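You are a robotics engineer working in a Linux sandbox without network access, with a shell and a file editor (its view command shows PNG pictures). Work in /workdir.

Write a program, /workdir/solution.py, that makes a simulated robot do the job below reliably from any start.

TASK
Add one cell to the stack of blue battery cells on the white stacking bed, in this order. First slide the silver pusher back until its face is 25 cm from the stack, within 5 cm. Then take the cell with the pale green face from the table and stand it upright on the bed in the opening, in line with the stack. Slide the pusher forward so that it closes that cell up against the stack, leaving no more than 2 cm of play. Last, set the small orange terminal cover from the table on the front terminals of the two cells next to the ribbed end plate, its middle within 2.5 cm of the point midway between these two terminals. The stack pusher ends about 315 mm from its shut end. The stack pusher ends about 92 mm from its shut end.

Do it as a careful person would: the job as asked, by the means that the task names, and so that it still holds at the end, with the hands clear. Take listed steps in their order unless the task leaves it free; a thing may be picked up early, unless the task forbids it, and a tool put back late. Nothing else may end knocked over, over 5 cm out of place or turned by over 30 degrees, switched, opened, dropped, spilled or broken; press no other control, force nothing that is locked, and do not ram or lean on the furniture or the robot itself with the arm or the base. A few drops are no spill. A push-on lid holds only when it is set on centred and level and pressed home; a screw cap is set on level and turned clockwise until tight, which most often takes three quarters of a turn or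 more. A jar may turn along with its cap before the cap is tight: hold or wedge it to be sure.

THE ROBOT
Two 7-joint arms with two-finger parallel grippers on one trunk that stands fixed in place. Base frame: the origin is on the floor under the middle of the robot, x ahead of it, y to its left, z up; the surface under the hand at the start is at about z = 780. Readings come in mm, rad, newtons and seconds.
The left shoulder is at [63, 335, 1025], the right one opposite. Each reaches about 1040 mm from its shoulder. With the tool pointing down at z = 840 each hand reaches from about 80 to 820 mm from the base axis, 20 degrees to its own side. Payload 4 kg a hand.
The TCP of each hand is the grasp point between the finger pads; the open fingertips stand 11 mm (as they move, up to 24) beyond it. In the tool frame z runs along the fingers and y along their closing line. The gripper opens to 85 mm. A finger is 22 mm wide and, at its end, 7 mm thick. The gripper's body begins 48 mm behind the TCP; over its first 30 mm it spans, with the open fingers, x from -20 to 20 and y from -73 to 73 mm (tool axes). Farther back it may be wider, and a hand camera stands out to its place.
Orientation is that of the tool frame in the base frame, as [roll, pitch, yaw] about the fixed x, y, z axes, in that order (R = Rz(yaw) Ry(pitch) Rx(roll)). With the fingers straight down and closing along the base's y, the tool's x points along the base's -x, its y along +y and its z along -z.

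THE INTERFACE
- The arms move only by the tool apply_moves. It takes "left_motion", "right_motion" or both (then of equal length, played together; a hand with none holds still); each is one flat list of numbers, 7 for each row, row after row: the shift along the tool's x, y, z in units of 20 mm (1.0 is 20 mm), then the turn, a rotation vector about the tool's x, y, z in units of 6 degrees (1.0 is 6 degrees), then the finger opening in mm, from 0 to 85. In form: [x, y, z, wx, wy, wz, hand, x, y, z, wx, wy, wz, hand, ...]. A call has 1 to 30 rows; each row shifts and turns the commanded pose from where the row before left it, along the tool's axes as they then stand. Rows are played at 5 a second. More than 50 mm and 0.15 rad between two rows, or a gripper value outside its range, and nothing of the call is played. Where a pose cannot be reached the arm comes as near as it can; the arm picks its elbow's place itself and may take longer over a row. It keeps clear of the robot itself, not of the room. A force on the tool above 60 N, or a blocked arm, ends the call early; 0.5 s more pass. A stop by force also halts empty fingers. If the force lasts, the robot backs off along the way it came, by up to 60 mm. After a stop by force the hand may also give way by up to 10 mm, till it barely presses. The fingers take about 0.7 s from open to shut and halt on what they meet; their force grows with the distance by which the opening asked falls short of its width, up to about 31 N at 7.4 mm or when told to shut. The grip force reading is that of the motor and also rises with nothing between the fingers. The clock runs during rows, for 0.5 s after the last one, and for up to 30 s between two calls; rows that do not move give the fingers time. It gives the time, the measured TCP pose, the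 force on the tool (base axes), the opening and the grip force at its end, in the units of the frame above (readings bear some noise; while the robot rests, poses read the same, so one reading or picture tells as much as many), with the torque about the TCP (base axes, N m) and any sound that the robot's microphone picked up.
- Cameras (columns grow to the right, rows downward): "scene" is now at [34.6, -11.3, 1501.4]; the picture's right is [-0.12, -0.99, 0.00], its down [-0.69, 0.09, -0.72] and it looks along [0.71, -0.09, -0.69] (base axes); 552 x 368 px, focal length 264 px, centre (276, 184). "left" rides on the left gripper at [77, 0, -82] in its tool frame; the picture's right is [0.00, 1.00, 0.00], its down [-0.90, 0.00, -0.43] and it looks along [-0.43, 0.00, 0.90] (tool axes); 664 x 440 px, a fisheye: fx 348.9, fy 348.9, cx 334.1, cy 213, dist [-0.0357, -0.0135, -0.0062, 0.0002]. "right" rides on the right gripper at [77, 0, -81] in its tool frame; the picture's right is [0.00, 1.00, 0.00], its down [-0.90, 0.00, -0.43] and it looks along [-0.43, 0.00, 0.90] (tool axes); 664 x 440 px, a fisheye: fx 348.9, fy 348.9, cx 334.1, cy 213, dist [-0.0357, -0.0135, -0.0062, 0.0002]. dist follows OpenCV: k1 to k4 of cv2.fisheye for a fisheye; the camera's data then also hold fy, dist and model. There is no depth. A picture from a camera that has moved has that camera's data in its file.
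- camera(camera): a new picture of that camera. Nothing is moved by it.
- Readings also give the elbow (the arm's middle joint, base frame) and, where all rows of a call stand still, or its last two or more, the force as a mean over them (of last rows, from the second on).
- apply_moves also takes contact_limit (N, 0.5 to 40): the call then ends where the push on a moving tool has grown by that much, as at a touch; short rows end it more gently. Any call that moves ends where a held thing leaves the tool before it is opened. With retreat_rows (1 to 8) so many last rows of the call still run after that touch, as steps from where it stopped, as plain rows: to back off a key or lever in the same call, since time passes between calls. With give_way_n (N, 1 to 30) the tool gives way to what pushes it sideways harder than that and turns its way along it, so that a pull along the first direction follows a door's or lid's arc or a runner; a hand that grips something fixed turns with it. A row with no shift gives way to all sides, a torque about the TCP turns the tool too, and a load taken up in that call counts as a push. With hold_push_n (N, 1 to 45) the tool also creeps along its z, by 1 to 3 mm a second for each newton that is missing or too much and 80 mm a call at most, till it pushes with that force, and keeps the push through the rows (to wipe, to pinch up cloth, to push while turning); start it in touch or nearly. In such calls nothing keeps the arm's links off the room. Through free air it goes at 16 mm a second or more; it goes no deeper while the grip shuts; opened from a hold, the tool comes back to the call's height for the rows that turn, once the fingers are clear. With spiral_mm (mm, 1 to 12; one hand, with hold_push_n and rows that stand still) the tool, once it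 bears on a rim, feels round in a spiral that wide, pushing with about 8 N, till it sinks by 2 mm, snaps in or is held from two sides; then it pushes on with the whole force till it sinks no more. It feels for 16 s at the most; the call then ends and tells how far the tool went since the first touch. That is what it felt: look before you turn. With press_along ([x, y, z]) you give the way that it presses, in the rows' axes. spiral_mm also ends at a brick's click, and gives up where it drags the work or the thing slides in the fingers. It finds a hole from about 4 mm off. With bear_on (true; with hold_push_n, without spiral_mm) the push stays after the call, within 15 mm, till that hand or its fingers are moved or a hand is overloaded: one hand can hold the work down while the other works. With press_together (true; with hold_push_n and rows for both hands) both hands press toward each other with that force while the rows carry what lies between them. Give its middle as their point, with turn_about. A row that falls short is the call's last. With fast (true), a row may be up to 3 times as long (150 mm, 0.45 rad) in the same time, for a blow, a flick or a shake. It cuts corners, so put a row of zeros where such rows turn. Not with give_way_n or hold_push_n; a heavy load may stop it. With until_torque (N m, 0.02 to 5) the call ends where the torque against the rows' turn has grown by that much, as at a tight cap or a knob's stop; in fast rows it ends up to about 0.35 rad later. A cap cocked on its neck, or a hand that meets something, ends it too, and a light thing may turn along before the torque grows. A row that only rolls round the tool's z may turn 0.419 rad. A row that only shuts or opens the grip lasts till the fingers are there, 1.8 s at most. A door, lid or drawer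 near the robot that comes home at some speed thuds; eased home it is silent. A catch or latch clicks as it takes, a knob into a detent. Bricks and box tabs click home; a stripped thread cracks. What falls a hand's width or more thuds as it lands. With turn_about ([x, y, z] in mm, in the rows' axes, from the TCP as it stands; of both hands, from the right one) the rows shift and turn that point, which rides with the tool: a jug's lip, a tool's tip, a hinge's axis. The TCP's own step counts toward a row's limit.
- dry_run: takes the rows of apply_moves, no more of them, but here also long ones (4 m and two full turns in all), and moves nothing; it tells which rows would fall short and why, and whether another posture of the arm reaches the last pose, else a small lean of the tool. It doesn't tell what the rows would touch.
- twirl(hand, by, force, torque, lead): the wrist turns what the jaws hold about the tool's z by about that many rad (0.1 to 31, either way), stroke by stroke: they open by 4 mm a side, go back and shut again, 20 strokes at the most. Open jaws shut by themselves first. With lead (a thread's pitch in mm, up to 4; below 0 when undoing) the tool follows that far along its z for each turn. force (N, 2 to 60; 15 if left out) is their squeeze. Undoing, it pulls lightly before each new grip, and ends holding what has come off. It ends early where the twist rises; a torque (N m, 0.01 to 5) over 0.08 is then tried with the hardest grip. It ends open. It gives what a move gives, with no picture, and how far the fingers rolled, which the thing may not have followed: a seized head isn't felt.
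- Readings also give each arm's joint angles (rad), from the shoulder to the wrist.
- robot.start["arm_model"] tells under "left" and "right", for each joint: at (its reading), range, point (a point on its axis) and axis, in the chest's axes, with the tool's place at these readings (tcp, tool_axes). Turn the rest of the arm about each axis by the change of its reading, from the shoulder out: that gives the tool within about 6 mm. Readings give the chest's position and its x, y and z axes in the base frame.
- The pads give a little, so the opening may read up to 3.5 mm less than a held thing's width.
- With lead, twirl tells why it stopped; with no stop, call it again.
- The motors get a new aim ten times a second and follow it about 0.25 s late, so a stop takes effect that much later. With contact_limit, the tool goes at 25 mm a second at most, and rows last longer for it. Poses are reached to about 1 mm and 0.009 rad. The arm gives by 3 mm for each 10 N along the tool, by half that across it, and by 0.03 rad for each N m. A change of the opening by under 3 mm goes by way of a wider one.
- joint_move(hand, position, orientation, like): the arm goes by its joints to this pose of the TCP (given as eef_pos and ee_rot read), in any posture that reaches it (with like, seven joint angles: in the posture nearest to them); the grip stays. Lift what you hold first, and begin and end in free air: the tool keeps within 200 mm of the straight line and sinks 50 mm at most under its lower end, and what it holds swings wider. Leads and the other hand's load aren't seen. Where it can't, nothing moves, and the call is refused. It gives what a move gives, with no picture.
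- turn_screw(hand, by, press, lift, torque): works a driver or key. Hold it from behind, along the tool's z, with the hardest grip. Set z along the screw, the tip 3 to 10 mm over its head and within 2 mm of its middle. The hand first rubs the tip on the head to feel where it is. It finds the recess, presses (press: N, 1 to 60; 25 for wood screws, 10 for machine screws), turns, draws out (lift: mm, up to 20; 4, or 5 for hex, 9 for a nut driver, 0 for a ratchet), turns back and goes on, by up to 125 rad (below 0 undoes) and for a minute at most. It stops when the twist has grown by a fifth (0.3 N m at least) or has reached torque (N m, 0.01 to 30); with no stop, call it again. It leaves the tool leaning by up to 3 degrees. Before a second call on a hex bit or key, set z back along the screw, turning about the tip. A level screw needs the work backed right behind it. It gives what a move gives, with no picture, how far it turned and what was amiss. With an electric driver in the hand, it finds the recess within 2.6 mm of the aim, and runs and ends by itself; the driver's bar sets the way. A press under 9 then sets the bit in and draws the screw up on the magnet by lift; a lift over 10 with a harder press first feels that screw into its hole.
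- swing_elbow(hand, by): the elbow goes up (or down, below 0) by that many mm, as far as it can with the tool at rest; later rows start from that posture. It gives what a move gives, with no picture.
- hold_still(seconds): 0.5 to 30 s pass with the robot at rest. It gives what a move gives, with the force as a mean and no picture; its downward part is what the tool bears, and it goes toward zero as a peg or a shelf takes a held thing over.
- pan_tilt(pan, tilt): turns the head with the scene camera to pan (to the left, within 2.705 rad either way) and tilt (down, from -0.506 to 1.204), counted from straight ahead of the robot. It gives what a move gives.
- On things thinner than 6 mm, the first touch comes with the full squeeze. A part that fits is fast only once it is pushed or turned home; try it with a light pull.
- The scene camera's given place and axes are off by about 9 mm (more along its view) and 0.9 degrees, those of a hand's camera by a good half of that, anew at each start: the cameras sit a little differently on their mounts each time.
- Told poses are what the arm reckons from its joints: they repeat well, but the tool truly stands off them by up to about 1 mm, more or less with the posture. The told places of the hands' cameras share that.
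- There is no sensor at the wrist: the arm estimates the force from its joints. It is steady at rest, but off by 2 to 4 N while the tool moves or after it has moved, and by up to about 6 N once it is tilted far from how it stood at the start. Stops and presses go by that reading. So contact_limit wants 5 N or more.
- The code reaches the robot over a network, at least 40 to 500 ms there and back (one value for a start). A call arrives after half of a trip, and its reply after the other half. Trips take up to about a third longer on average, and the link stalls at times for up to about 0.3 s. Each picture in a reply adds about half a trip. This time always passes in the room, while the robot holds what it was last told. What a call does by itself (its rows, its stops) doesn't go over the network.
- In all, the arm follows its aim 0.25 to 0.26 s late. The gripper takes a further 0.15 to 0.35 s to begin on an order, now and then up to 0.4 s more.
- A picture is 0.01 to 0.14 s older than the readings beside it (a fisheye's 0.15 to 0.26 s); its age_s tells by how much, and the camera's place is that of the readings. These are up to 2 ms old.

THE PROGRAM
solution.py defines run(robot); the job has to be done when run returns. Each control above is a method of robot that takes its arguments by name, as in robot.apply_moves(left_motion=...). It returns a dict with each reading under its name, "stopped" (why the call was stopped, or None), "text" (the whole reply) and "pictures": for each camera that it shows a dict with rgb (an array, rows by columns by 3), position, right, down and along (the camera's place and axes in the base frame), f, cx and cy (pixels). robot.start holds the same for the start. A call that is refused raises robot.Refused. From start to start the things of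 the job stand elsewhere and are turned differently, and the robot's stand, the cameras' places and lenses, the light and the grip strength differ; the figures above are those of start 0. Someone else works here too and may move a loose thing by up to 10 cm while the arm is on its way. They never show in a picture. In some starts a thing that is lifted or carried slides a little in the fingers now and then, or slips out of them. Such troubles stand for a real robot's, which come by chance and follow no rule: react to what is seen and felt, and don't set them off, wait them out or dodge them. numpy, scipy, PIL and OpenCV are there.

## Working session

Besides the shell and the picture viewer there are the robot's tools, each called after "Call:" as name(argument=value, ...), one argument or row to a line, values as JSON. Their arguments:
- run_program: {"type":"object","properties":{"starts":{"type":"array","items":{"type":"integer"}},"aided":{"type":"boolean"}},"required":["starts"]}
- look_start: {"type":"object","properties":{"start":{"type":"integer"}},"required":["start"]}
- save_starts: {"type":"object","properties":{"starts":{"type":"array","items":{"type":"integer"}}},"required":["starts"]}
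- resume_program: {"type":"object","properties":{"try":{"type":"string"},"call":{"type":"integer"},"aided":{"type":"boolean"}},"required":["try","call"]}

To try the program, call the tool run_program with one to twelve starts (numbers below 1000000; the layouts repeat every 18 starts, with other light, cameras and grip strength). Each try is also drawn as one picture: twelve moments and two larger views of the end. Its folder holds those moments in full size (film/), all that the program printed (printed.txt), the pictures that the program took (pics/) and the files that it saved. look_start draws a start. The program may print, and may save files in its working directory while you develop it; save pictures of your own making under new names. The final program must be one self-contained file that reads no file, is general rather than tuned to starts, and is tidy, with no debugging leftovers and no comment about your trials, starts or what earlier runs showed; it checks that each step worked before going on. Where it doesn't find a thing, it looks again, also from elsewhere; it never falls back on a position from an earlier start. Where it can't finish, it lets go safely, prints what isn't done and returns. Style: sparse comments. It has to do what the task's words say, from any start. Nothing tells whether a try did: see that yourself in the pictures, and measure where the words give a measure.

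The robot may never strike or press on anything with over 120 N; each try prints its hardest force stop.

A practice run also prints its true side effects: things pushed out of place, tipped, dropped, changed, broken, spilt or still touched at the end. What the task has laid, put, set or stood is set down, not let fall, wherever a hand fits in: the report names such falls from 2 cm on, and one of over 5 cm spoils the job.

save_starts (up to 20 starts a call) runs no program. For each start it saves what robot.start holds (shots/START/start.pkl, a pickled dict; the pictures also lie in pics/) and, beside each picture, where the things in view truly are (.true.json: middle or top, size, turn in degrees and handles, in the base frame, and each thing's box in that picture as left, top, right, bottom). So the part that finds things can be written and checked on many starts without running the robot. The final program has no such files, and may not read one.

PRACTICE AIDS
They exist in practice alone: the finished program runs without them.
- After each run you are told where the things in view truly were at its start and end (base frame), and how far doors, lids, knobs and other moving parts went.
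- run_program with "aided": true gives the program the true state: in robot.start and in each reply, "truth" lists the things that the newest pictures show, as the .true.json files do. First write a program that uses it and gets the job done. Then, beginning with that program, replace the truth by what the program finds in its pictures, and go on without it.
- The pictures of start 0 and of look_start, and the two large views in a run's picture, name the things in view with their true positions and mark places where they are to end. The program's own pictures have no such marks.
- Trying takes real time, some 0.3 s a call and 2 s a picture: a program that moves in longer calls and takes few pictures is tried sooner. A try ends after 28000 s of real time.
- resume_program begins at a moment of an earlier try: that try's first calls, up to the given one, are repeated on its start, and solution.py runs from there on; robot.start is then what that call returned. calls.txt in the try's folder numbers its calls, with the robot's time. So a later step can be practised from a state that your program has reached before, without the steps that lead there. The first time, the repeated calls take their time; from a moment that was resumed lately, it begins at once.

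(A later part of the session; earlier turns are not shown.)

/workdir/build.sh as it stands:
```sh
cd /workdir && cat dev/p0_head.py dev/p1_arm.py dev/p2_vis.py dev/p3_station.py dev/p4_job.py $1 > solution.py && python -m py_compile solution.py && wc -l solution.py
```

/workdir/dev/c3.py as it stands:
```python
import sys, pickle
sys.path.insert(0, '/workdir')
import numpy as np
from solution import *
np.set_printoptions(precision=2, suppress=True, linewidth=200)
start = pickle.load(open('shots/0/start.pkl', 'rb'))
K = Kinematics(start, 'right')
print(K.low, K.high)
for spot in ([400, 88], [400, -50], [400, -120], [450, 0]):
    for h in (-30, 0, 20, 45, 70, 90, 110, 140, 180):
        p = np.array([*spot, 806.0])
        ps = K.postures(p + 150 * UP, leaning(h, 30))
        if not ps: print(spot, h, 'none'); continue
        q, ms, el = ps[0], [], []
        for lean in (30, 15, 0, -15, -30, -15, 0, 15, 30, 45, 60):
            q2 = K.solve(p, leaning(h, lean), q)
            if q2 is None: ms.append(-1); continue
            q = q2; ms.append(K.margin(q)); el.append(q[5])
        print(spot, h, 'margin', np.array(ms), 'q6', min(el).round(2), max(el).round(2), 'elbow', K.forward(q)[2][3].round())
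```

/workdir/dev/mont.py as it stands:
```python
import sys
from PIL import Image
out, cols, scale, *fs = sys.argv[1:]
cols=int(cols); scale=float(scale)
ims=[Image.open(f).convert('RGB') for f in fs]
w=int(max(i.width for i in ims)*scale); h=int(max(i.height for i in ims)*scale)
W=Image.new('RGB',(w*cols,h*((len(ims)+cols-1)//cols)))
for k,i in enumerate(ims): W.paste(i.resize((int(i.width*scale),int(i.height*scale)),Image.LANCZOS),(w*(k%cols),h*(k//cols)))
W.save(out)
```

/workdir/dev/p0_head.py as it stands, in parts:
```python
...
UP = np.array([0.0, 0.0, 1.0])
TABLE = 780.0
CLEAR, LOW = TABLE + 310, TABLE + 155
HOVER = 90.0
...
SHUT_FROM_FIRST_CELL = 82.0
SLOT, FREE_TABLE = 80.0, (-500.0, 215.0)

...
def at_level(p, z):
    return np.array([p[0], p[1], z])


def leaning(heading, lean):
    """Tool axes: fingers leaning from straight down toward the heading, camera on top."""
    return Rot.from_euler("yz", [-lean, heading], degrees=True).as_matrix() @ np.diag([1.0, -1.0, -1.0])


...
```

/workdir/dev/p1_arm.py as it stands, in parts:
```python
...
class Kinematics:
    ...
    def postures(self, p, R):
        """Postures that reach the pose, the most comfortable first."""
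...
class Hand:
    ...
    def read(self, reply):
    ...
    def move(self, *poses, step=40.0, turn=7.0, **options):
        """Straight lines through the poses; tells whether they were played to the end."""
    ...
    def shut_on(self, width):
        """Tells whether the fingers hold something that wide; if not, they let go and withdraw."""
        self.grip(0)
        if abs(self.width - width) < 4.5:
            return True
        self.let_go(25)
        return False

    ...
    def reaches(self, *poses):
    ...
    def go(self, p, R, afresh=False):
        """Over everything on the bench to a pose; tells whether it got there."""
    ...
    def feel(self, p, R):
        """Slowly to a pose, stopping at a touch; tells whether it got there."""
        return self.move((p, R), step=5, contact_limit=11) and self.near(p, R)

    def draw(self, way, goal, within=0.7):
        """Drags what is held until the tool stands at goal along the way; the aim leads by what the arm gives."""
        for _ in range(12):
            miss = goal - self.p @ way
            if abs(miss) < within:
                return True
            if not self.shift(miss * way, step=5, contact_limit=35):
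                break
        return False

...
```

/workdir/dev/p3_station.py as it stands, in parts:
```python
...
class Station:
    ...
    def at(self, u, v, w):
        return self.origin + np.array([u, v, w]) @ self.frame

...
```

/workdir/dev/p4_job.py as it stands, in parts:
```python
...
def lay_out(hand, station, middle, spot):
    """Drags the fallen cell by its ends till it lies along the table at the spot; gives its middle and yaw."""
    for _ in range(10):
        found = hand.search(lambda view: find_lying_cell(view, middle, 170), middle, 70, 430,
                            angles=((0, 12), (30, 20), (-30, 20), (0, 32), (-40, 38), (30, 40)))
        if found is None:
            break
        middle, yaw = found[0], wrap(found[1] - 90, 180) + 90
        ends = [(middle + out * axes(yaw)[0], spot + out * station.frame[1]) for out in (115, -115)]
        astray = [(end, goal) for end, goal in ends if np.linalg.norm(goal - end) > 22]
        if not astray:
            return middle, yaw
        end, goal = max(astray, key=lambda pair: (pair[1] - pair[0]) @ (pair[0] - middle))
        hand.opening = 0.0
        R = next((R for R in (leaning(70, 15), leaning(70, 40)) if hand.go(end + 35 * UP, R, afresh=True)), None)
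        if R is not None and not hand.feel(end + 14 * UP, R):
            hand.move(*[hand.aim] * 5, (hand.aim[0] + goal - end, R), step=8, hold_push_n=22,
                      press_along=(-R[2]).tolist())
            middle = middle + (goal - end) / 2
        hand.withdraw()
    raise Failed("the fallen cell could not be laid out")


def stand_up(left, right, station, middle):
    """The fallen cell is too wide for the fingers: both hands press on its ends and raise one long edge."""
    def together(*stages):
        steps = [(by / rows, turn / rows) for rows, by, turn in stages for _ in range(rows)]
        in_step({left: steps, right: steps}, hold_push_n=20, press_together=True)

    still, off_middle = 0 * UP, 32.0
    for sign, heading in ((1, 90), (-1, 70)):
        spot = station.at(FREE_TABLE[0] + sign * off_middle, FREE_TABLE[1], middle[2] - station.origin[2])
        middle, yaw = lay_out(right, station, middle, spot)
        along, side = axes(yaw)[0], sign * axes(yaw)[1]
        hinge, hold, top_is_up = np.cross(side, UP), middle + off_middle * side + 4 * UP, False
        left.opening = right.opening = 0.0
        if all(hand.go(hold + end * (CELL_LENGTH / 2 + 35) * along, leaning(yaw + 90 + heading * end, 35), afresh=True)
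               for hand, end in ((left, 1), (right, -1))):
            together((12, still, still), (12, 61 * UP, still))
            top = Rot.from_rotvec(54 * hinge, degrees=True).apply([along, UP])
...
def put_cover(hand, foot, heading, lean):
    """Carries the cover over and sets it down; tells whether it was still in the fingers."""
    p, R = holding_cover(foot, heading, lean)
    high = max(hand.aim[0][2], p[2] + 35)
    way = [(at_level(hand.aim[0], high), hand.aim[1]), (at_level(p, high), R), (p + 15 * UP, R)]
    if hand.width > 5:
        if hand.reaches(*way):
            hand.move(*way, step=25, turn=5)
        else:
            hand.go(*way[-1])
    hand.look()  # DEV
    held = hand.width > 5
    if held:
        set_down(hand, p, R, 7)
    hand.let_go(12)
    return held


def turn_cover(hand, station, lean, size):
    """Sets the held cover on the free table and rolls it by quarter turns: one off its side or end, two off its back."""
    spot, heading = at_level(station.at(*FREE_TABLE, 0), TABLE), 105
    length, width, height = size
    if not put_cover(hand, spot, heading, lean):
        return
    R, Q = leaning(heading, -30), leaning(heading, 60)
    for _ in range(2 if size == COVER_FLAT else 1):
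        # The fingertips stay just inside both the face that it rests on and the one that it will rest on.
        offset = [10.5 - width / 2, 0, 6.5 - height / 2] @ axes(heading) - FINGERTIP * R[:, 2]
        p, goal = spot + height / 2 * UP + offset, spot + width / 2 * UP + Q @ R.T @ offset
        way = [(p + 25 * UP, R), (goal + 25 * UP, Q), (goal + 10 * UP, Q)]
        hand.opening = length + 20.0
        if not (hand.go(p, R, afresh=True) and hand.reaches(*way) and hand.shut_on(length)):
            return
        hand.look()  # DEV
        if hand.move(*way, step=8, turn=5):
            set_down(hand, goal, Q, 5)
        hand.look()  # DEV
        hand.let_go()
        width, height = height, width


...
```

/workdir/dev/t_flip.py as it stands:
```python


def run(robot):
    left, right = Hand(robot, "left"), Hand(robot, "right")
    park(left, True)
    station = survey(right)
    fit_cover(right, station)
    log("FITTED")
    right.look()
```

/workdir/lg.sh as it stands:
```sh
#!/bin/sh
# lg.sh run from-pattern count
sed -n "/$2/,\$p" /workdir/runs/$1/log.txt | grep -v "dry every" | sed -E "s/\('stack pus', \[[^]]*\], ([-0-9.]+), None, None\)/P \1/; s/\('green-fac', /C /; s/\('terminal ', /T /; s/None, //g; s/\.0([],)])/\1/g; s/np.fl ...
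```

Call:
resume_program(
  try="030_start121",
  call=168,
  aided=true,
)

```text
start 121: the program crashed; ended at 719 s after 365 calls; force stops 0; side effects: cover tipped; picture: runs/031_start121/film.png
truly, at the start (base frame, mm): stack pusher middle [738.0, 81.0, 899.0], slid to -80.0 (shut 90.0, open -500.0); green-faced battery cell middle [349.0, 118.0, 827.0], turned -104.0 degrees; stacking bed middle [891.0, 307.0, 872.0], turned -90.0 degrees; terminal cover middle [340.0, -210.0, 786.0], turned -51.0 degrees; first two front terminals top [776.0, -221.0, 973.0], turned -90.0 degrees
truly, at the end (base frame, mm): stack pusher middle [738.0, -6.0, 899.0], slid to 6.9 (shut 90.0, open -500.0); green-faced battery cell middle [901.0, -83.0, 922.0], turned 180.0 degrees; stacking bed middle [891.0, 307.0, 872.0], turned -90.0 degrees; terminal cover middle [398.0, 89.0, 793.0], turned 15.0 degrees; first two front terminals top [776.0, -221.0, 973.0], turned -90.0 degrees; height gauge block middle [410.0, 630.0, 825.0], turned -85.0 degrees; busbar middle [423.0, 469.0, 787.0], turned -94.0 degrees; busbar middle [375.0, 469.0, 787.0], turned -93.0 degrees; busbar tray middle [400.0, 470.0, 790.0], turned -90.0 degrees; busbar middle [423.0, 525.0, 787.0], turned -89.0 degrees; busbar middle [375.0, 525.0, 787.0], turned -94.0 degrees; busbar middle [423.0, 413.0, 787.0], turned -91.0 degrees; busbar middle [375.0, 413.0, 787.0], turned -87.0 degrees; mica board middle [265.0, 540.0, 781.0], turned -88.0 degrees
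truly, parts that move: stack pusher slides from 90 (shut) to -500 (open) mm: -80 at the start, -213.4 to 6.9 on the way, 6.9 at the end; hold-down clamp slides from 0 (shut) to 10 (open) mm: -0 at the start, -0 to -0 on the way, -0 at the end; pusher back button slides from 0 (shut) to 5 (open) mm: -0 at the start, -0 to -0 on the way, -0 at the end; middle cupboard left door turns from 0 (shut) to 110 (open) degrees: 0 at the start, 0 to 0 on the way, 0 at the end; stack press button slides from 0 (shut) to 5 (open) mm: -0 at the start, -0 to -0 on the way, -0 at the end
Traceback (most recent call last):
  File "solution.py", line 1015, in run
    fit_cover(right, station)
    ~~~~~~~~~^^^^^^^^^^^^^^^^
  File "solution.py", line 974, in fit_cover
    raise Failed("the cover could not be set on the terminals")
<run_path>.Failed: the cover could not be set on the terminals
```

```bash
cd /workdir; ./lg.sh 031_start121 "cover fit" 130 | cut -c1-200
```

```text
 cover fit 0.8 (([ 442.4, -172.5, 780. ]), 162, (47, 26, 12))
 found (([ 442.4, -172.5, 780. ]), 162, (47, 26, 12))
 go right [ 440.5 -178.2 896. ] 72 30
 . right 291.5 [ 263.8 -262.7 1089.8] off [-0. 0.1 -0.2] F [-2.1 0.5 0.8] w 66.2 [-0.7 -0.7 0.1 2.4 2.4 -1.3 -1.7] 
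 . right 302.8 [ 440. -178.6 1089.4] off [-0.5 -0.4 -0.6] F [-0.4 -1.2 -0.3] w 66.2 [ 1.9 -0.3 1.6 1.8 -0.2 1. 1.1] 
 . right 304.7 [ 440. -178.6 934.9] off [-0.5 -0.4 -0.1] F [ 0.2 -1.1 0.6] w 66.2 [ 2.2 -0.5 2. 2.1 0. 0.5 1.1] 
 . right 306.9 [ 440.2 -177.9 895.8] off [-0.3 0.3 -0.2] F [-0.8 -0.3 0.8] w 66.2 [ 2.3 -0.6 2.1 2.2 0.1 0.4 1.1] 
 . right 307.8 [ 440.5 -178. 896.1] off [-0. 0.2 0.1] F [-1. -0.2 1.1] w 66.2 [ 2.3 -0.6 2.1 2.2 0.1 0.4 1.1] 
 truth [P 6.9, C [901, -83, 922], 180, 0), T [442, -174, 786], -24, 180)]
 cover fit 0.92 (([ 440.7, -174.7, 780. ]), 156, (47, 26, 12))
 cover (([ 440.7, -174.7, 780. ]), 156, (47, 26, 12))
 . right 309.6 [ 438.4 -179.9 875.9] off [ 0.1 0.3 -0.1] F [-1. -0.1 0.3] w 66.2 [ 2.4 -0.6 2.2 2.3 0.1 0.3 1. ] 
 . right 313.0 [ 437.7 -179.8 806.1] off [-0.6 0.4 0.1] F [-0.5 -1.2 0.2] w 66.2 [ 2.5 -0.7 2.4 2.3 0.2 0. 1. ] 
 . right 315.3 [ 437.7 -179.9 806.4] off [-0.6 0.3 0.4] F [-0.8 -0.8 0.4] w 46.6 [ 2.5 -0.7 2.4 2.3 0.2 0. 1. ] 
 . right 316.9 [ 438.3 -180.8 831.8] off [-0. -0.6 0.8] F [ 0.4 -0.3 -0.5] w 46.6 [ 2.5 -0.7 2.3 2.3 0.1 0.1 1. ] 
 grooves 0.259 0.309
 . right 320.8 [399.5 83.2 821. ] off [0. 0. 0.] F [ 1.2 -1.4 1.5] w 0.0 [ 3.1 -1.1 2. 1.8 0.8 0.6 0.5] stopped in row 13 (right hand): the held thing left the tool; the comma
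 . right 321.6 [399.5 83.1 821.2] off [ 0. -0.1 0.2] F [ 1.3 -1.2 1.5] w 0.0 [ 3.1 -1.1 2. 1.8 0.8 0.6 0.5] 
 truth [P 6.9, C [901, -83, 922], 180, 0), T [403, 52, 793], 6, 90)]
 . right 323.5 [399.5 83.1 821.2] off [ 0. -0.1 0.2] F [ 1.1 -1.1 1.8] w 11.8 [ 3.1 -1.1 2. 1.8 0.8 0.6 0.5] 
 . right 324.9 [399.5 82.8 866.7] off [ 0. -0.4 0.7] F [ 0.7 -0.6 0.2] w 11.8 [ 3. -1. 1.9 1.8 0.8 0.7 0.5] 
 . right 326.8 [ 399.3 82.9 1091.3] off [-0.2 -0.3 1.3] F [1.5 0.2 0.1] w 85.1 [ 3. -0.8 1.6 1.4 0.5 1.2 0.6] 
 . right 327.8 [ 399.3 82.5 1090.8] off [-0.2 -0.7 0.8] F [1.1 0.2 1.3] w 85.1 [ 3. -0.8 1.6 1.4 0.5 1.2 0.6] 
 go right [ 263.8 -262.8 1076.8] 30 43
 . right 331.1 [ 263.4 -263. 1077.7] off [-0.4 -0.2 0.9] F [-3. 0.7 1.4] w 85.1 [ 1. -0.9 0.2 2.4 0.5 1. -0.5] 
 . right 331.9 [ 263.5 -263.1 1077.6] off [-0.3 -0.3 0.8] F [-2.5 0.7 1.1] w 85.1 [ 1. -0.9 0.2 2.4 0.5 1. -0.5] 
 truth [P 6.9, C [901, -83, 922], 180, 0), T [403, 52, 793], 6, 90)]
 cover fit 0.78 (([403.3, 56.1, 780. ]), 14, (47, 12, 26))
 found (([403.3, 56.1, 780. ]), 14, (47, 12, 26))
 go right [404.8 50.2 896. ] 104 30
 . right 333.6 [ 263.5 -262.9 1090.3] off [-0.3 -0.1 0.3] F [-2.3 0.4 1.6] w 65.9 [ 1. -0.9 0.2 2.4 0.5 1. -0.5] 
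 . right 339.6 [ 405.2 50.5 1089.7] off [ 0.4 0.3 -0.3] F [ 0.6 0.3 -0.1] w 65.9 [ 0.3 0.4 -0.3 1.4 -0.4 1.2 1.3] 
 . right 341.5 [405.2 49.6 934.8] off [ 0.4 -0.6 -0.2] F [-0.5 -1.3 0.5] w 65.9 [ 0.3 0.5 -0.4 1.7 -0.4 0.8 1.5] 
 . right 343.7 [404.5 50.7 895.8] off [-0.3 0.5 -0.2] F [ 0.8 -1.2 1.1] w 65.9 [ 0.3 0.6 -0.4 1.8 -0.4 0.7 1.6] 
 . right 344.6 [404.8 50.7 896.1] off [0. 0.5 0.1] F [ 0.9 -0.8 1.7] w 65.9 [ 0.3 0.6 -0.4 1.8 -0.4 0.7 1.6] 
 truth [P 6.9, C [901, -83, 922], 180, 0), T [403, 52, 793], 6, 90)]
 cover fit 0.87 (([401.4, 51.1, 780. ]), 6, (47, 12, 26))
 cover (([401.4, 51.1, 780. ]), 6, (47, 12, 26))
 . right 346.4 [402.2 44.8 876.6] off [ 0.1 -0.3 0.6] F [ 0.1 -0.7 1.2] w 65.9 [ 0.3 0.6 -0.4 1.9 -0.5 0.5 1.5] 
 . right 349.8 [402. 45.1 806.8] off [-0.1 -0. 0.8] F [-0.5 -1.2 1. ] w 65.9 [ 0.2 0.8 -0.4 1.9 -0.6 0.3 1.6] 
 . right 351.9 [401.9 44.9 806.6] off [-0.2 -0.2 0.6] F [-0.4 -1.3 0.9] w 46.6 [ 0.2 0.8 -0.4 1.9 -0.6 0.3 1.6] 
 . right 353.3 [401.6 45.3 832. ] off [-0.5 0.2 1. ] F [ 0.4 -0.5 -0.2] w 46.6 [ 0.3 0.7 -0.4 1.9 -0.5 0.4 1.6] 
 grooves 0.01 0.0
 . right 354.8 [399.8 82.8 821. ] off [0.4 0.1 0. ] F [ 0.2 -1. 1.4] w 46.6 [ 0.3 0.8 -0.4 1.8 -0.5 0.5 1.6] 
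 . right 355.6 [399.5 82.7 821.1] off [ 0.1 -0. 0.1] F [ 0.6 -1.4 1.1] w 46.6 [ 0.3 0.8 -0.4 1.8 -0.5 0.5 1.6] 
 truth [P 6.9, C [901, -83, 922], 180, 0), T [399, 89, 808], 15, 90)]
 . right 358.4 [399.1 82.5 806.5] off [0. 0. 0.] F [ 0.2 -1.4 0.9] w 46.6 [ 0.3 0.8 -0.4 1.8 -0.4 0.5 1.6] stopped in row 9 (right hand): the force on the tool changed by as m
 . right 360.0 [399.1 82.5 806.6] off [0. 0. 0.1] F [ 0.3 -1.2 0.6] w 58.5 [ 0.3 0.8 -0.4 1.8 -0.4 0.5 1.6] 
 . right 361.5 [400.1 82.6 851.9] off [1. 0.1 0.4] F [-0.6 -0.7 0.2] w 58.5 [ 0.3 0.7 -0.4 1.8 -0.4 0.6 1.6] 
 . right 363.5 [ 398.7 82.1 1090. ] off [-0.4 -0.4 0. ] F [ 0.1 -1.3 -0.5] w 85.1 [ 0.4 0.4 -0.4 1.4 -0.4 1.2 1.3] 
 . right 364.5 [ 398.8 82.2 1089.4] off [-0.3 -0.3 -0.6] F [ 0.1 -1.2 -0.5] w 85.1 [ 0.4 0.4 -0.4 1.4 -0.4 1.2 1.3] 
 go right [393.7 104. 806.4] 105 30
 go right [ 263.8 -262.8 1076.8] 30 43
 . right 367.9 [ 263.5 -262.3 1077.2] off [-0.3 0.5 0.4] F [-2. -0.9 3.2] w 67.3 [-0.2 -0.7 0.2 2.4 -0.5 1. 1. ] 
 . right 368.7 [ 263.7 -262.3 1077.3] off [-0.1 0.5 0.5] F [-2. -0.8 3.2] w 67.3 [-0.2 -0.7 0.2 2.4 -0.5 1. 1. ] 
 truth [P 6.9, C [901, -83, 922], 180, 0), T [398, 90, 793], 15, 90)]
 cover fit 0.66 None
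 found None
 go right [ 313.2 -376.4 1042.8] 70 56
 . right 369.7 [ 263.7 -262.1 1090.3] off [-0.1 0.7 0.3] F [-3.1 0. 1.3] w 67.3 [-0.2 -0.8 0.2 2.4 -0.5 1. 1. ] 
 . right 372.4 [ 312.5 -376.2 1042.8] off [-0.7 0.2 0. ] F [-0.4 -0.8 2.3] w 67.3 [ 1.1 -0.6 1.7 2.1 -0.3 1.2 1.9] 
 . right 373.2 [ 312.5 -376.2 1042.9] off [-0.7 0.2 0.1] F [-0.5 -0.6 2.4] w 67.3 [ 1.1 -0.6 1.7 2.1 -0.3 1.2 1.9] 
 truth [P 6.9, C [901, -83, 922], 180, 0), T [398, 90, 793], 15, 90)]
 cover fit 0.66 None
 found None
 go right [ 263. 17.2 1076.8] 30 43
 . right 374.4 [ 313.2 -375.5 1090. ] off [-0. 0.9 0. ] F [-1.6 -1. 2.5] w 67.3 [ 1. -0.6 1.6 2. -0.4 1.3 1.9] 
 . right 377.9 [ 263.2 17.9 1077.5] off [0.2 0.7 0.7] F [-1.7 0.3 2.5] w 67.3 [-0.4 -0.8 -1. 2.1 -0.8 0.8 0.2] 
 . right 378.7 [ 263.3 17.8 1077.6] off [0.3 0.6 0.8] F [-2. 0.3 2.7] w 67.3 [-0.4 -0.8 -1. 2.1 -0.8 0.8 0.2] 
 truth [P 6.9, C [901, -83, 922], 180, 0), T [398, 90, 793], 15, 90)]
 cover fit 0.76 (([398.8, 91.9, 780. ]), 16, (47, 12, 26))
 found (([398.8, 91.9, 780. ]), 16, (47, 12, 26))
 go right [400.4 86.2 896. ] 106 30
 . right 380.5 [ 263.2 17.6 1090.4] off [0.2 0.4 0.4] F [-2.5 0.9 2.2] w 66.2 [-0.4 -0.8 -1. 2.1 -0.8 0.8 0.2] 
 . right 384.5 [ 400.6 86. 1089.2] off [ 0.2 -0.2 -0.8] F [ 0.3 -1. 0.8] w 66.2 [ 0.4 0.4 -0.4 1.4 -0.4 1.2 1.3] 
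 . right 386.4 [400.6 86.2 935. ] off [0.2 0. 0. ] F [ 0.5 -1.1 0. ] w 66.2 [ 0.4 0.6 -0.4 1.7 -0.4 0.8 1.5] 
 . right 388.6 [400.6 86.5 896. ] off [0.2 0.3 0. ] F [ 0.2 -1.2 0.7] w 66.2 [ 0.4 0.6 -0.4 1.7 -0.4 0.7 1.5] 
 . right 389.5 [400.5 86.5 896.2] off [0.1 0.3 0.2] F [-0.2 -1.2 1.3] w 66.2 [ 0.4 0.6 -0.4 1.7 -0.4 0.7 1.5] 
 truth [P 6.9, C [901, -83, 922], 180, 0), T [398, 90, 793], 15, 90)]
 cover fit 0.92 (([396.9, 89.1, 780. ]), 16, (47, 12, 26))
 cover (([396.9, 89.1, 780. ]), 16, (47, 12, 26))
 . right 391.2 [398.4 82.9 876. ] off [-0.1 -0.5 0. ] F [ 0.4 -1.3 0.7] w 66.2 [ 0.3 0.7 -0.4 1.7 -0.4 0.6 1.5] 
 . right 394.6 [398.7 82.4 806.3] off [ 0.2 -1. 0.3] F [-1.4 -1.3 0.7] w 66.2 [ 0.3 0.8 -0.4 1.8 -0.5 0.5 1.6] 
 . right 396.7 [398.7 82.7 806.5] off [ 0.2 -0.7 0.5] F [ 1.1 -1.1 0.1] w 47.4 [ 0.3 0.8 -0.4 1.8 -0.5 0.5 1.6] 
 . right 398.3 [398.5 83.3 831.5] off [-0. -0.1 0.5] F [ 0.4 -0.2 0.5] w 47.4 [ 0.3 0.7 -0.4 1.8 -0.5 0.5 1.6] 
 grooves 0.003 0.001
 . right 399.6 [399.3 82.1 821.9] off [-0.1 -0.6 0.9] F [ 0. -0.1 0.1] w 47.4 [ 0.3 0.8 -0.4 1.8 -0.5 0.5 1.6] 
 . right 400.4 [399. 82.3 822. ] off [-0.4 -0.4 1. ] F [-0.7 -0.6 0.4] w 47.4 [ 0.3 0.8 -0.4 1.8 -0.5 0.5 1.6] 
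 truth [P 6.9, C [901, -83, 922], 180, 0), T [398, 88, 808], 14, 90)]
 . right 403.2 [399.8 82.6 806.6] off [0. 0. 0.] F [ 0.9 -1.9 1.2] w 47.4 [ 0.3 0.8 -0.4 1.8 -0.5 0.4 1.6] stopped in row 9 (right hand): the force on the tool changed by as m
 . right 404.8 [399.8 82.6 806.6] off [0. 0. 0.] F [ 0.4 -1.9 1. ] w 59.2 [ 0.3 0.8 -0.4 1.8 -0.5 0.4 1.6] 
 . right 406.2 [399.9 82.5 851.9] off [ 0.1 -0.1 0.3] F [ 1. -1.1 0.5] w 59.2 [ 0.3 0.7 -0.4 1.8 -0.4 0.6 1.6] 
 . right 408.0 [ 400.4 82.2 1089.5] off [ 0.6 -0.4 -0.5] F [ 1.3 0.3 -0.9] w 85.1 [ 0.4 0.4 -0.3 1.4 -0.4 1.2 1.3] 
 . right 409.0 [ 400.5 82.7 1089.5] off [ 0.7 0.1 -0.5] F [ 1.7 -0.2 0. ] w 85.1 [ 0.4 0.4 -0.3 1.4 -0.4 1.2 1.3] 
 go right [393.7 104. 806.4] 105 30
 go right [ 263.8 -262.8 1076.8] 30 43
 . right 412.4 [ 263.1 -262.7 1077.8] off [-0.7 0.1 1. ] F [-1.6 1.1 1.8] w 67.3 [-0.2 -0.8 0.2 2.4 -0.5 1. 1. ] 
 . right 413.2 [ 263.1 -262.7 1077.8] off [-0.7 0.1 1. ] F [-2. 0.9 1.9] w 67.3 [-0.2 -0.8 0.2 2.4 -0.5 1. 1. ] 
 truth [P 6.9, C [901, -83, 922], 180, 0), T [399, 89, 793], 14, 90)]
 cover fit 0.66 None
 found None
 go right [ 313.2 -376.4 1042.8] 70 56
 . right 414.2 [ 263.2 -262.7 1091.2] off [-0.6 0.1 1.2] F [-3.3 0.6 1.6] w 67.3 [-0.2 -0.8 0.2 2.4 -0.5 1. 1. ] 
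 . right 416.8 [ 312.7 -375.4 1044.2] off [-0.5 1. 1.4] F [-1.4 -0.9 1.9] w 67.3 [ 1.1 -0.7 1.7 2.1 -0.3 1.2 1.9] 
 . right 417.6 [ 312.6 -375.3 1044.2] off [-0.6 1.1 1.4] F [-1.4 -1.2 2. ] w 67.3 [ 1.1 -0.6 1.7 2.1 -0.3 1.2 1.9] 
 truth [P 6.9, C [901, -83, 922], 180, 0), T [399, 89, 793], 14, 90)]
 cover fit 0.66 None
 found None
 go right [ 263. 17.2 1076.8] 30 43
 . right 418.8 [ 313.3 -376.1 1091.6] off [0.1 0.3 1.6] F [-0.9 -0.6 2. ] w 67.3 [ 1. -0.6 1.6 2. -0.4 1.3 1.9] 
 . right 422.4 [ 262.8 17.1 1077.1] off [-0.2 -0.1 0.3] F [-2.1 -1. 1.5] w 67.3 [-0.4 -0.8 -1. 2.1 -0.8 0.8 0.2] 
 . right 423.2 [ 262.9 17. 1077.2] off [-0.1 -0.2 0.4] F [-2. -1.4 1.4] w 67.3 [-0.4 -0.8 -1. 2.1 -0.8 0.8 0.2] 
 truth [P 6.9, C [901, -83, 922], 180, 0), T [399, 89, 793], 14, 90)]
 cover fit 0.76 (([399.7, 91.3, 780. ]), 16, (47, 12, 26))
 found (([399.7, 91.3, 780. ]), 16, (47, 12, 26))
 go right [401.4 85.6 896. ] 106 30
 . right 425.1 [ 262.3 17.2 1090.5] off [-0.7 0. 0.5] F [-1.1 -0.1 1.4] w 66.2 [-0.4 -0.8 -1. 2.1 -0.7 0.8 0.2] 
 . right 429.1 [ 401.1 85.5 1090.1] off [-0.3 -0.1 0.1] F [ 0.6 -1. -0.3] w 66.2 [ 0.4 0.4 -0.3 1.4 -0.4 1.2 1.3] 
 . right 431.0 [401.3 85.3 934.5] off [-0.1 -0.3 -0.5] F [ 0.7 -1. 0.4] w 66.2 [ 0.4 0.6 -0.4 1.7 -0.4 0.8 1.5] 
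 . right 433.2 [401.2 85.7 895.9] off [-0.2 0.1 -0.1] F [ 1.4 -0.6 1.7] w 66.2 [ 0.4 0.6 -0.4 1.7 -0.4 0.7 1.5] 
 . right 434.1 [401.2 85.7 896.4] off [-0.2 0.1 0.4] F [ 1.5 -0.4 1. ] w 66.2 [ 0.4 0.6 -0.4 1.7 -0.4 0.7 1.5] 
 truth [P 6.9, C [901, -83, 922], 180, 0), T [399, 89, 793], 14, 90)]
 cover fit 0.91 (([396.9, 88.3, 780. ]), 16, (47, 12, 26))
 cover (([396.9, 88.3, 780. ]), 16, (47, 12, 26))
 . right 435.9 [398.7 82.6 876. ] off [0.1 0.1 0. ] F [ 0.6 -1.8 0.6] w 66.2 [ 0.3 0.7 -0.4 1.7 -0.4 0.6 1.5] 
 . right 439.3 [398.4 82.3 806.4] off [-0.2 -0.2 0.4] F [ 1.7 -0.2 0.7] w 66.2 [ 0.3 0.8 -0.4 1.8 -0.4 0.5 1.6] 
 . right 441.4 [398.3 82.2 806.3] off [-0.3 -0.3 0.3] F [ 1.3 -0.9 0.7] w 47.4 [ 0.3 0.8 -0.4 1.8 -0.4 0.5 1.6] 
 . right 442.8 [399. 82. 831.4] off [ 0.4 -0.5 0.4] F [ 0.4 -0.4 0.5] w 47.4 [ 0.3 0.7 -0.4 1.8 -0.5 0.5 1.6] 
 grooves 0.007 0.0
 . right 444.1 [400.1 81.9 821.7] off [ 0.7 -0.8 0.7] F [ 0. -1.5 0.3] w 47.4 [ 0.3 0.8 -0.4 1.8 -0.5 0.5 1.6] 
```

View /workdir/runs/031_start121/film.png

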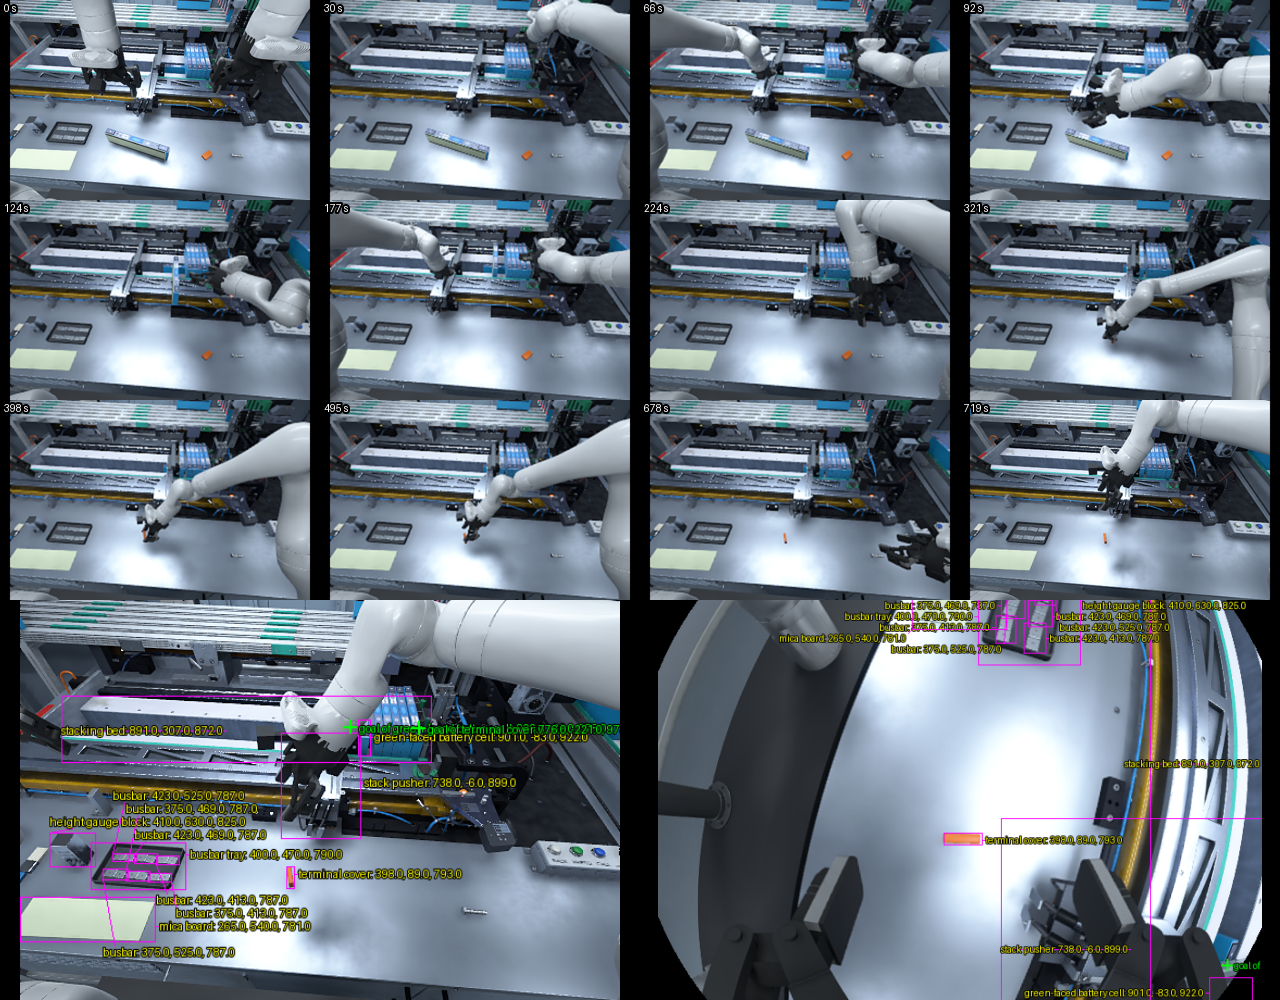

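```bash
cd /workdir; python - <<'EOF'
def sub(path, old, new):
    s = open(path).read(); assert s.count(old) == 1, (path, old, s.count(old)); open(path, 'w').write(s.replace(old, new))
sub('dev/p0_head.py', "CLEAR, LOW = TABLE + 310, TABLE + 155", "CLEAR, CARRY, LOW = TABLE + 310, TABLE + 255, TABLE + 155")
sub('dev/p0_head.py', "SLOT, FREE_TABLE = 80.0, (-500.0, 215.0)", "SLOT, ROOM_FOR_CELL, ROOM_FOR_COVER = 80.0, (-500.0, 215.0), (-535.0, 250.0)")
s = open('dev/p4_job.py').read()
s = s.replace("station.at(FREE_TABLE[0] + sign * off_middle, FREE_TABLE[1],", "station.at(ROOM_FOR_CELL[0] + sign * off_middle, ROOM_FOR_CELL[1],").replace("*FREE_TABLE", "*ROOM_FOR_COVER")
open('dev/p4_job.py', 'w').write(s)
sub('dev/p4_job.py', '''    high = max(hand.aim[0][2], p[2] + 35)
    way = [(at_level(hand.aim[0], high), hand.aim[1]), (at_level(p, high), R), (p + 15 * UP, R)]
''', '''    way = [(at_level(hand.aim[0], CARRY), hand.aim[1]), (at_level(p, CARRY), R), (p + 15 * UP, R)]
''')
sub('dev/p4_job.py', '''        if not (hand.go(p, R, afresh=True) and hand.reaches(*way) and hand.shut_on(length)):
            return
''', '''        if not (hand.go(at_level(p, LOW), leaning(heading, 20), afresh=True) and hand.reaches(way[0], *way)
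                and hand.move((p + 50 * UP, R), step=15) and hand.feel(p, R) and hand.shut_on(length)):
            return
''')
sub('dev/p4_job.py', '''    for _ in range(10):
        taken''', '''    for _ in range(12):
        taken''')
s = open('dev/p4_job.py').read()
s = s.replace("hand.reaches(way[0], *way)", "hand.reaches(*way)")
open('dev/p4_job.py', 'w').write(s)
s = open('dev/c3.py').read()
s = s.replace("([400, 88], [400, -50], [400, -120], [450, 0])", "([365, 124], [365, 74], [365, 174], [415, 174])").replace("(-30, 0, 20, 45, 70, 90, 110, 140, 180)", "(105, 115)")
s = s.replace("    ps = K.postures(p + 150 * UP, leaning(h, 30))", "    ps = K.postures(at_level(p, CLEAR), leaning(h, 20)); print('up60', len(K.postures(at_level(p, CLEAR), leaning(h, 60))))")
open('dev/c3.py', 'w').write(s)
EOF
grep -n FREE_TABLE dev/p?_*.py; sh build.sh dev/t_flip.py; python dev/c3.py; rm -f log.txt
```

```text
1017 solution.py
[-3.05 -2.2  -3.05  0.03 -3.05 -2.04 -3.05] [3.05 2.2  3.05 2.53 3.05 2.04 3.05]
up60 2
[365, 124] 105 margin [0.73 0.88 1.08 0.83 0.49 0.83 1.08 0.89 0.74 0.64 0.2 ] q6 0.3 1.55 elbow [ 419. -280. 1239.]
up60 2
[365, 124] 115 margin [0.82 0.93 1.08 0.88 0.59 0.88 1.08 0.93 0.83 0.77 0.42] q6 0.55 1.45 elbow [ 410. -242. 1242.]
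up60 2
[365, 74] 105 margin [0.62 0.75 0.92 0.94 0.63 0.94 0.92 0.75 0.63 0.56 0.21] q6 0.3 1.41 elbow [ 428. -348. 1229.]
up60 2
[365, 74] 115 margin [0.71 0.79 0.92 0.99 0.72 0.99 0.92 0.8  0.72 0.68 0.38] q6 0.51 1.32 elbow [ 416. -288. 1245.]
up60 2
[365, 174] 105 margin [0.86 1.03 1.06 0.7  0.3  0.7  1.05 1.04 0.86 0.75 0.25] q6 0.32 1.74 elbow [ 403. -219. 1243.]
up60 2
[365, 174] 115 margin [0.95 1.08 1.06 0.76 0.43 0.75 1.05 1.08 0.95 0.88 0.48] q6 0.59 1.62 elbow [ 403. -204. 1235.]
up60 2
[415, 174] 105 margin [1.   1.17 0.98 0.63 0.19 0.63 0.98 1.17 1.   0.89 0.44] q6 0.5 1.85 elbow [ 408. -220. 1234.]
up60 2
[415, 174] 115 margin [1.1  1.2  0.98 0.69 0.36 0.69 0.98 1.21 1.1  1.   0.63] q6 0.71 1.68 elbow [ 415. -212. 1217.]
```

Call:
resume_program(
  try="030_start121",
  call=168,
  aided=true,
)

```text
start 121: the program ran to its end; ended at 630 s after 253 calls; force stops 0; side effects: none; picture: runs/032_start121/film.png
truly, at the start (base frame, mm): stack pusher middle [738.0, 81.0, 899.0], slid to -80.0 (shut 90.0, open -500.0); green-faced battery cell middle [349.0, 118.0, 827.0], turned -104.0 degrees; stacking bed middle [891.0, 307.0, 872.0], turned -90.0 degrees; terminal cover middle [340.0, -210.0, 786.0], turned -51.0 degrees; first two front terminals top [776.0, -221.0, 973.0], turned -90.0 degrees
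truly, at the end (base frame, mm): stack pusher middle [738.0, -6.0, 899.0], slid to 6.9 (shut 90.0, open -500.0); green-faced battery cell middle [901.0, -83.0, 922.0], turned 180.0 degrees; stacking bed middle [891.0, 307.0, 872.0], turned -90.0 degrees; terminal cover middle [777.0, -224.0, 979.0], turned 90.0 degrees; first two front terminals top [776.0, -221.0, 973.0], turned -90.0 degrees; hold-down clamp middle [900.0, -283.0, 1026.0], slid to -0.0 (shut 0.0, open 10.0); battery cell middle [901.0, -235.0, 926.0], turned 0.0 degrees; battery cell middle [900.0, -207.0, 922.0], turned 0.0 degrees; battery cell middle [901.0, -180.0, 922.0], turned 180.0 degrees; ribbed end plate middle [900.0, -264.0, 914.0], turned -90.0 degrees; battery cell middle [900.0, -153.0, 922.0], turned 180.0 degrees; battery cell middle [900.0, -126.0, 922.0], turned 180.0 degrees; battery cell middle [900.0, -124.0, 831.0], turned -90.0 degrees; height gauge block middle [410.0, 630.0, 825.0], turned -85.0 degrees; busbar middle [423.0, 469.0, 787.0], turned -94.0 degrees; busbar middle [375.0, 469.0, 787.0], turned -93.0 degrees
truly, parts that move: stack pusher slides from 90 (shut) to -500 (open) mm: -80 at the start, -80 to 6.9 on the way, 6.9 at the end; hold-down clamp slides from 0 (shut) to 10 (open) mm: -0 at the start, -0 to -0 on the way, -0 at the end; pusher back button slides from 0 (shut) to 5 (open) mm: -0 at the start, -0 to -0 on the way, -0 at the end; middle cupboard left door turns from 0 (shut) to 110 (open) degrees: 0 at the start, 0 to 0 on the way, 0 at the end; stack press button slides from 0 (shut) to 5 (open) mm: -0 at the start, -0 to -0 on the way, -0 at the end
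```

```bash
cd /workdir; ./lg.sh 032_start121 "cover fit" 400 | grep -E "truth|fit|grooves|stopped|FITTED|fall short" | sed -E 's/P 6.9, C \[901, -83, 922\], 180, 0\), //; s/off \[[^]]*\]//' | cut -c1-170; ls runs/032_start121/pics | grep png | tail -22 | tr '\n' ' '; P=runs/032_start121/pics; python dev/mont.py /tmp/m.png 5 0.45 $(ls $P/*_right.png | tail -20)
```

```text
 cover fit 0.79 (([ 441.8, -172.6, 780. ]), 164, (47, 26, 12))
 truth [T [442, -174, 786], -24, 180)]
 cover fit 0.92 (([ 440.8, -174.6, 780. ]), 156, (47, 26, 12))
 grooves 0.235 0.318
 dry right hand would fall short: row 6, 7 (row 6: joint 1 at its end (1 is at the shoulder); short by 36.0 mm and 0.0 rad; another posture of the arm reac
 dry right hand would fall short: row 4, 5 (row 4: joint 1 at its end (1 is at the shoulder); short by 10.0 mm and 0.0 rad; another posture of the arm reac
 truth [T [442, -174, 1070], -24, 180)]
 . right 335.5 [409.1 -65.7 976.6]  F [-0.1 -0.5 1. ] w 0.0 [ 2.5 -0.4 1.9 2. -0. 0.6 0.9] stopped in row 8 (right hand): the held thing left the tool; the comma
 truth [T [438, -19, 786], -27, 180)]
 cover fit 0.87 (([434. , -22.1, 780. ]), 152, (47, 12, 26))
 truth [T [438, -19, 786], -27, 180)]
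 cover fit 0.93 (([435.9, -20.4, 780. ]), 152, (47, 26, 12))
 grooves 0.275 0.316
 truth [T [363, 124, 798], 15, 178)]
 . right 398.5 [363.9 117. 808.6]  F [ 0.3 -0.8 0.7] w 46.6 [ 0.3 0.9 -0.7 1.8 0.1 0.4 1. ] stopped in row 9 (right hand): the force on the tool changed by as mu
 truth [T [362, 68, 786], 15, 180)]
 cover fit 0.67 (([359.2, 59.2, 780. ]), 8, (47, 12, 26))
 truth [T [362, 68, 786], 15, 180)]
 cover fit 0.91 (([360.8, 67.5, 780. ]), 14, (47, 26, 12))
 grooves 0.348 0.33
 . right 455.4 [363.7 117.5 854.1]  F [ 1.2 -0.3 0.8] w 0.0 [ 0.4 0.7 -0.4 1.8 -0.4 0.5 1.5] stopped in row 21 (right hand): the held thing left the tool; the co
 truth [T [334, 133, 786], 118, 180)]
 truth [T [334, 133, 786], 118, 180)]
 cover fit 0.66 None
 truth [T [334, 133, 786], 118, 180)]
 cover fit 0.66 None
 truth [T [334, 133, 786], 118, 180)]
 cover fit 0.8 (([331.5, 133.9, 780. ]), 116, (47, 26, 12))
 truth [T [334, 133, 786], 118, 180)]
 cover fit 0.93 (([331.5, 131.7, 780. ]), 118, (47, 26, 12))
 grooves 0.339 0.243
 truth [T [363, 124, 800], -165, 180)]
 . right 508.9 [363.5 116.9 806.5]  F [ 1.7 -1.3 0.5] w 47.4 [ 0.3 0.9 -0.7 1.8 0. 0.3 1.1] stopped in row 9 (right hand): the force on the tool changed by as mu
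 truth [T [363, 124, 786], -165, 180)]
 . right 534.6 [368.4 103.8 800.8]  F [ 1.4 -0.2 2.9] w 46.6 [-0.2 1.4 -1.1 1.9 -0. 0.2 1.7] stopped in row 6 (right hand): the force on the tool changed by as m
 truth [T [364, 124, 793], -165, 90)]
 truth [T [363, 124, 793], -165, 90)]
 . right 562.8 [366.3 110.6 801.5]  F [ 1.4 -0.9 3.1] w 47.4 [-0.2 1.4 -1.1 1.9 -0.1 0.1 1.7] stopped in row 6 (right hand): the force on the tool changed by as 
 truth [T [363, 124, 786], -165, 0)]
 truth [T [363, 124, 786], -165, 0)]
 cover fit 0.66 None
 truth [T [363, 124, 786], -165, 0)]
 cover fit 0.66 None
 truth [T [363, 124, 786], -165, 0)]
 cover fit 0.85 (([362.8, 125.4, 780. ]), 18, (47, 26, 12))
 truth [T [363, 124, 786], -165, 0)]
 cover fit 0.92 (([361.6, 122.8, 780. ]), 16, (47, 26, 12))
 grooves 0.036 0.0
 truth [T [773, -224, 993], 90, 0)]
 truth [T [777, -224, 979], 90, 0)]
 cover fit 0.93 (([ 775.8, -223.6, 972. ]), 90, (47, 26, 12))
 grooves 0.003 0.004
FITTED
 truth [T [777, -224, 979], 90, 0)]
289_right.png 297_right.png 306_right.png 329_right.png 338_right.png 346_right.png 355_right.png 360_right.png 365_right.png 374_right.png 383_right.png 398_right.png 402_right.png 416_right.png 420_right.png 428_right.png 434_right.png 439_right.png 447_right.png 457_right.png 466_right.png 468_right.png 
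```

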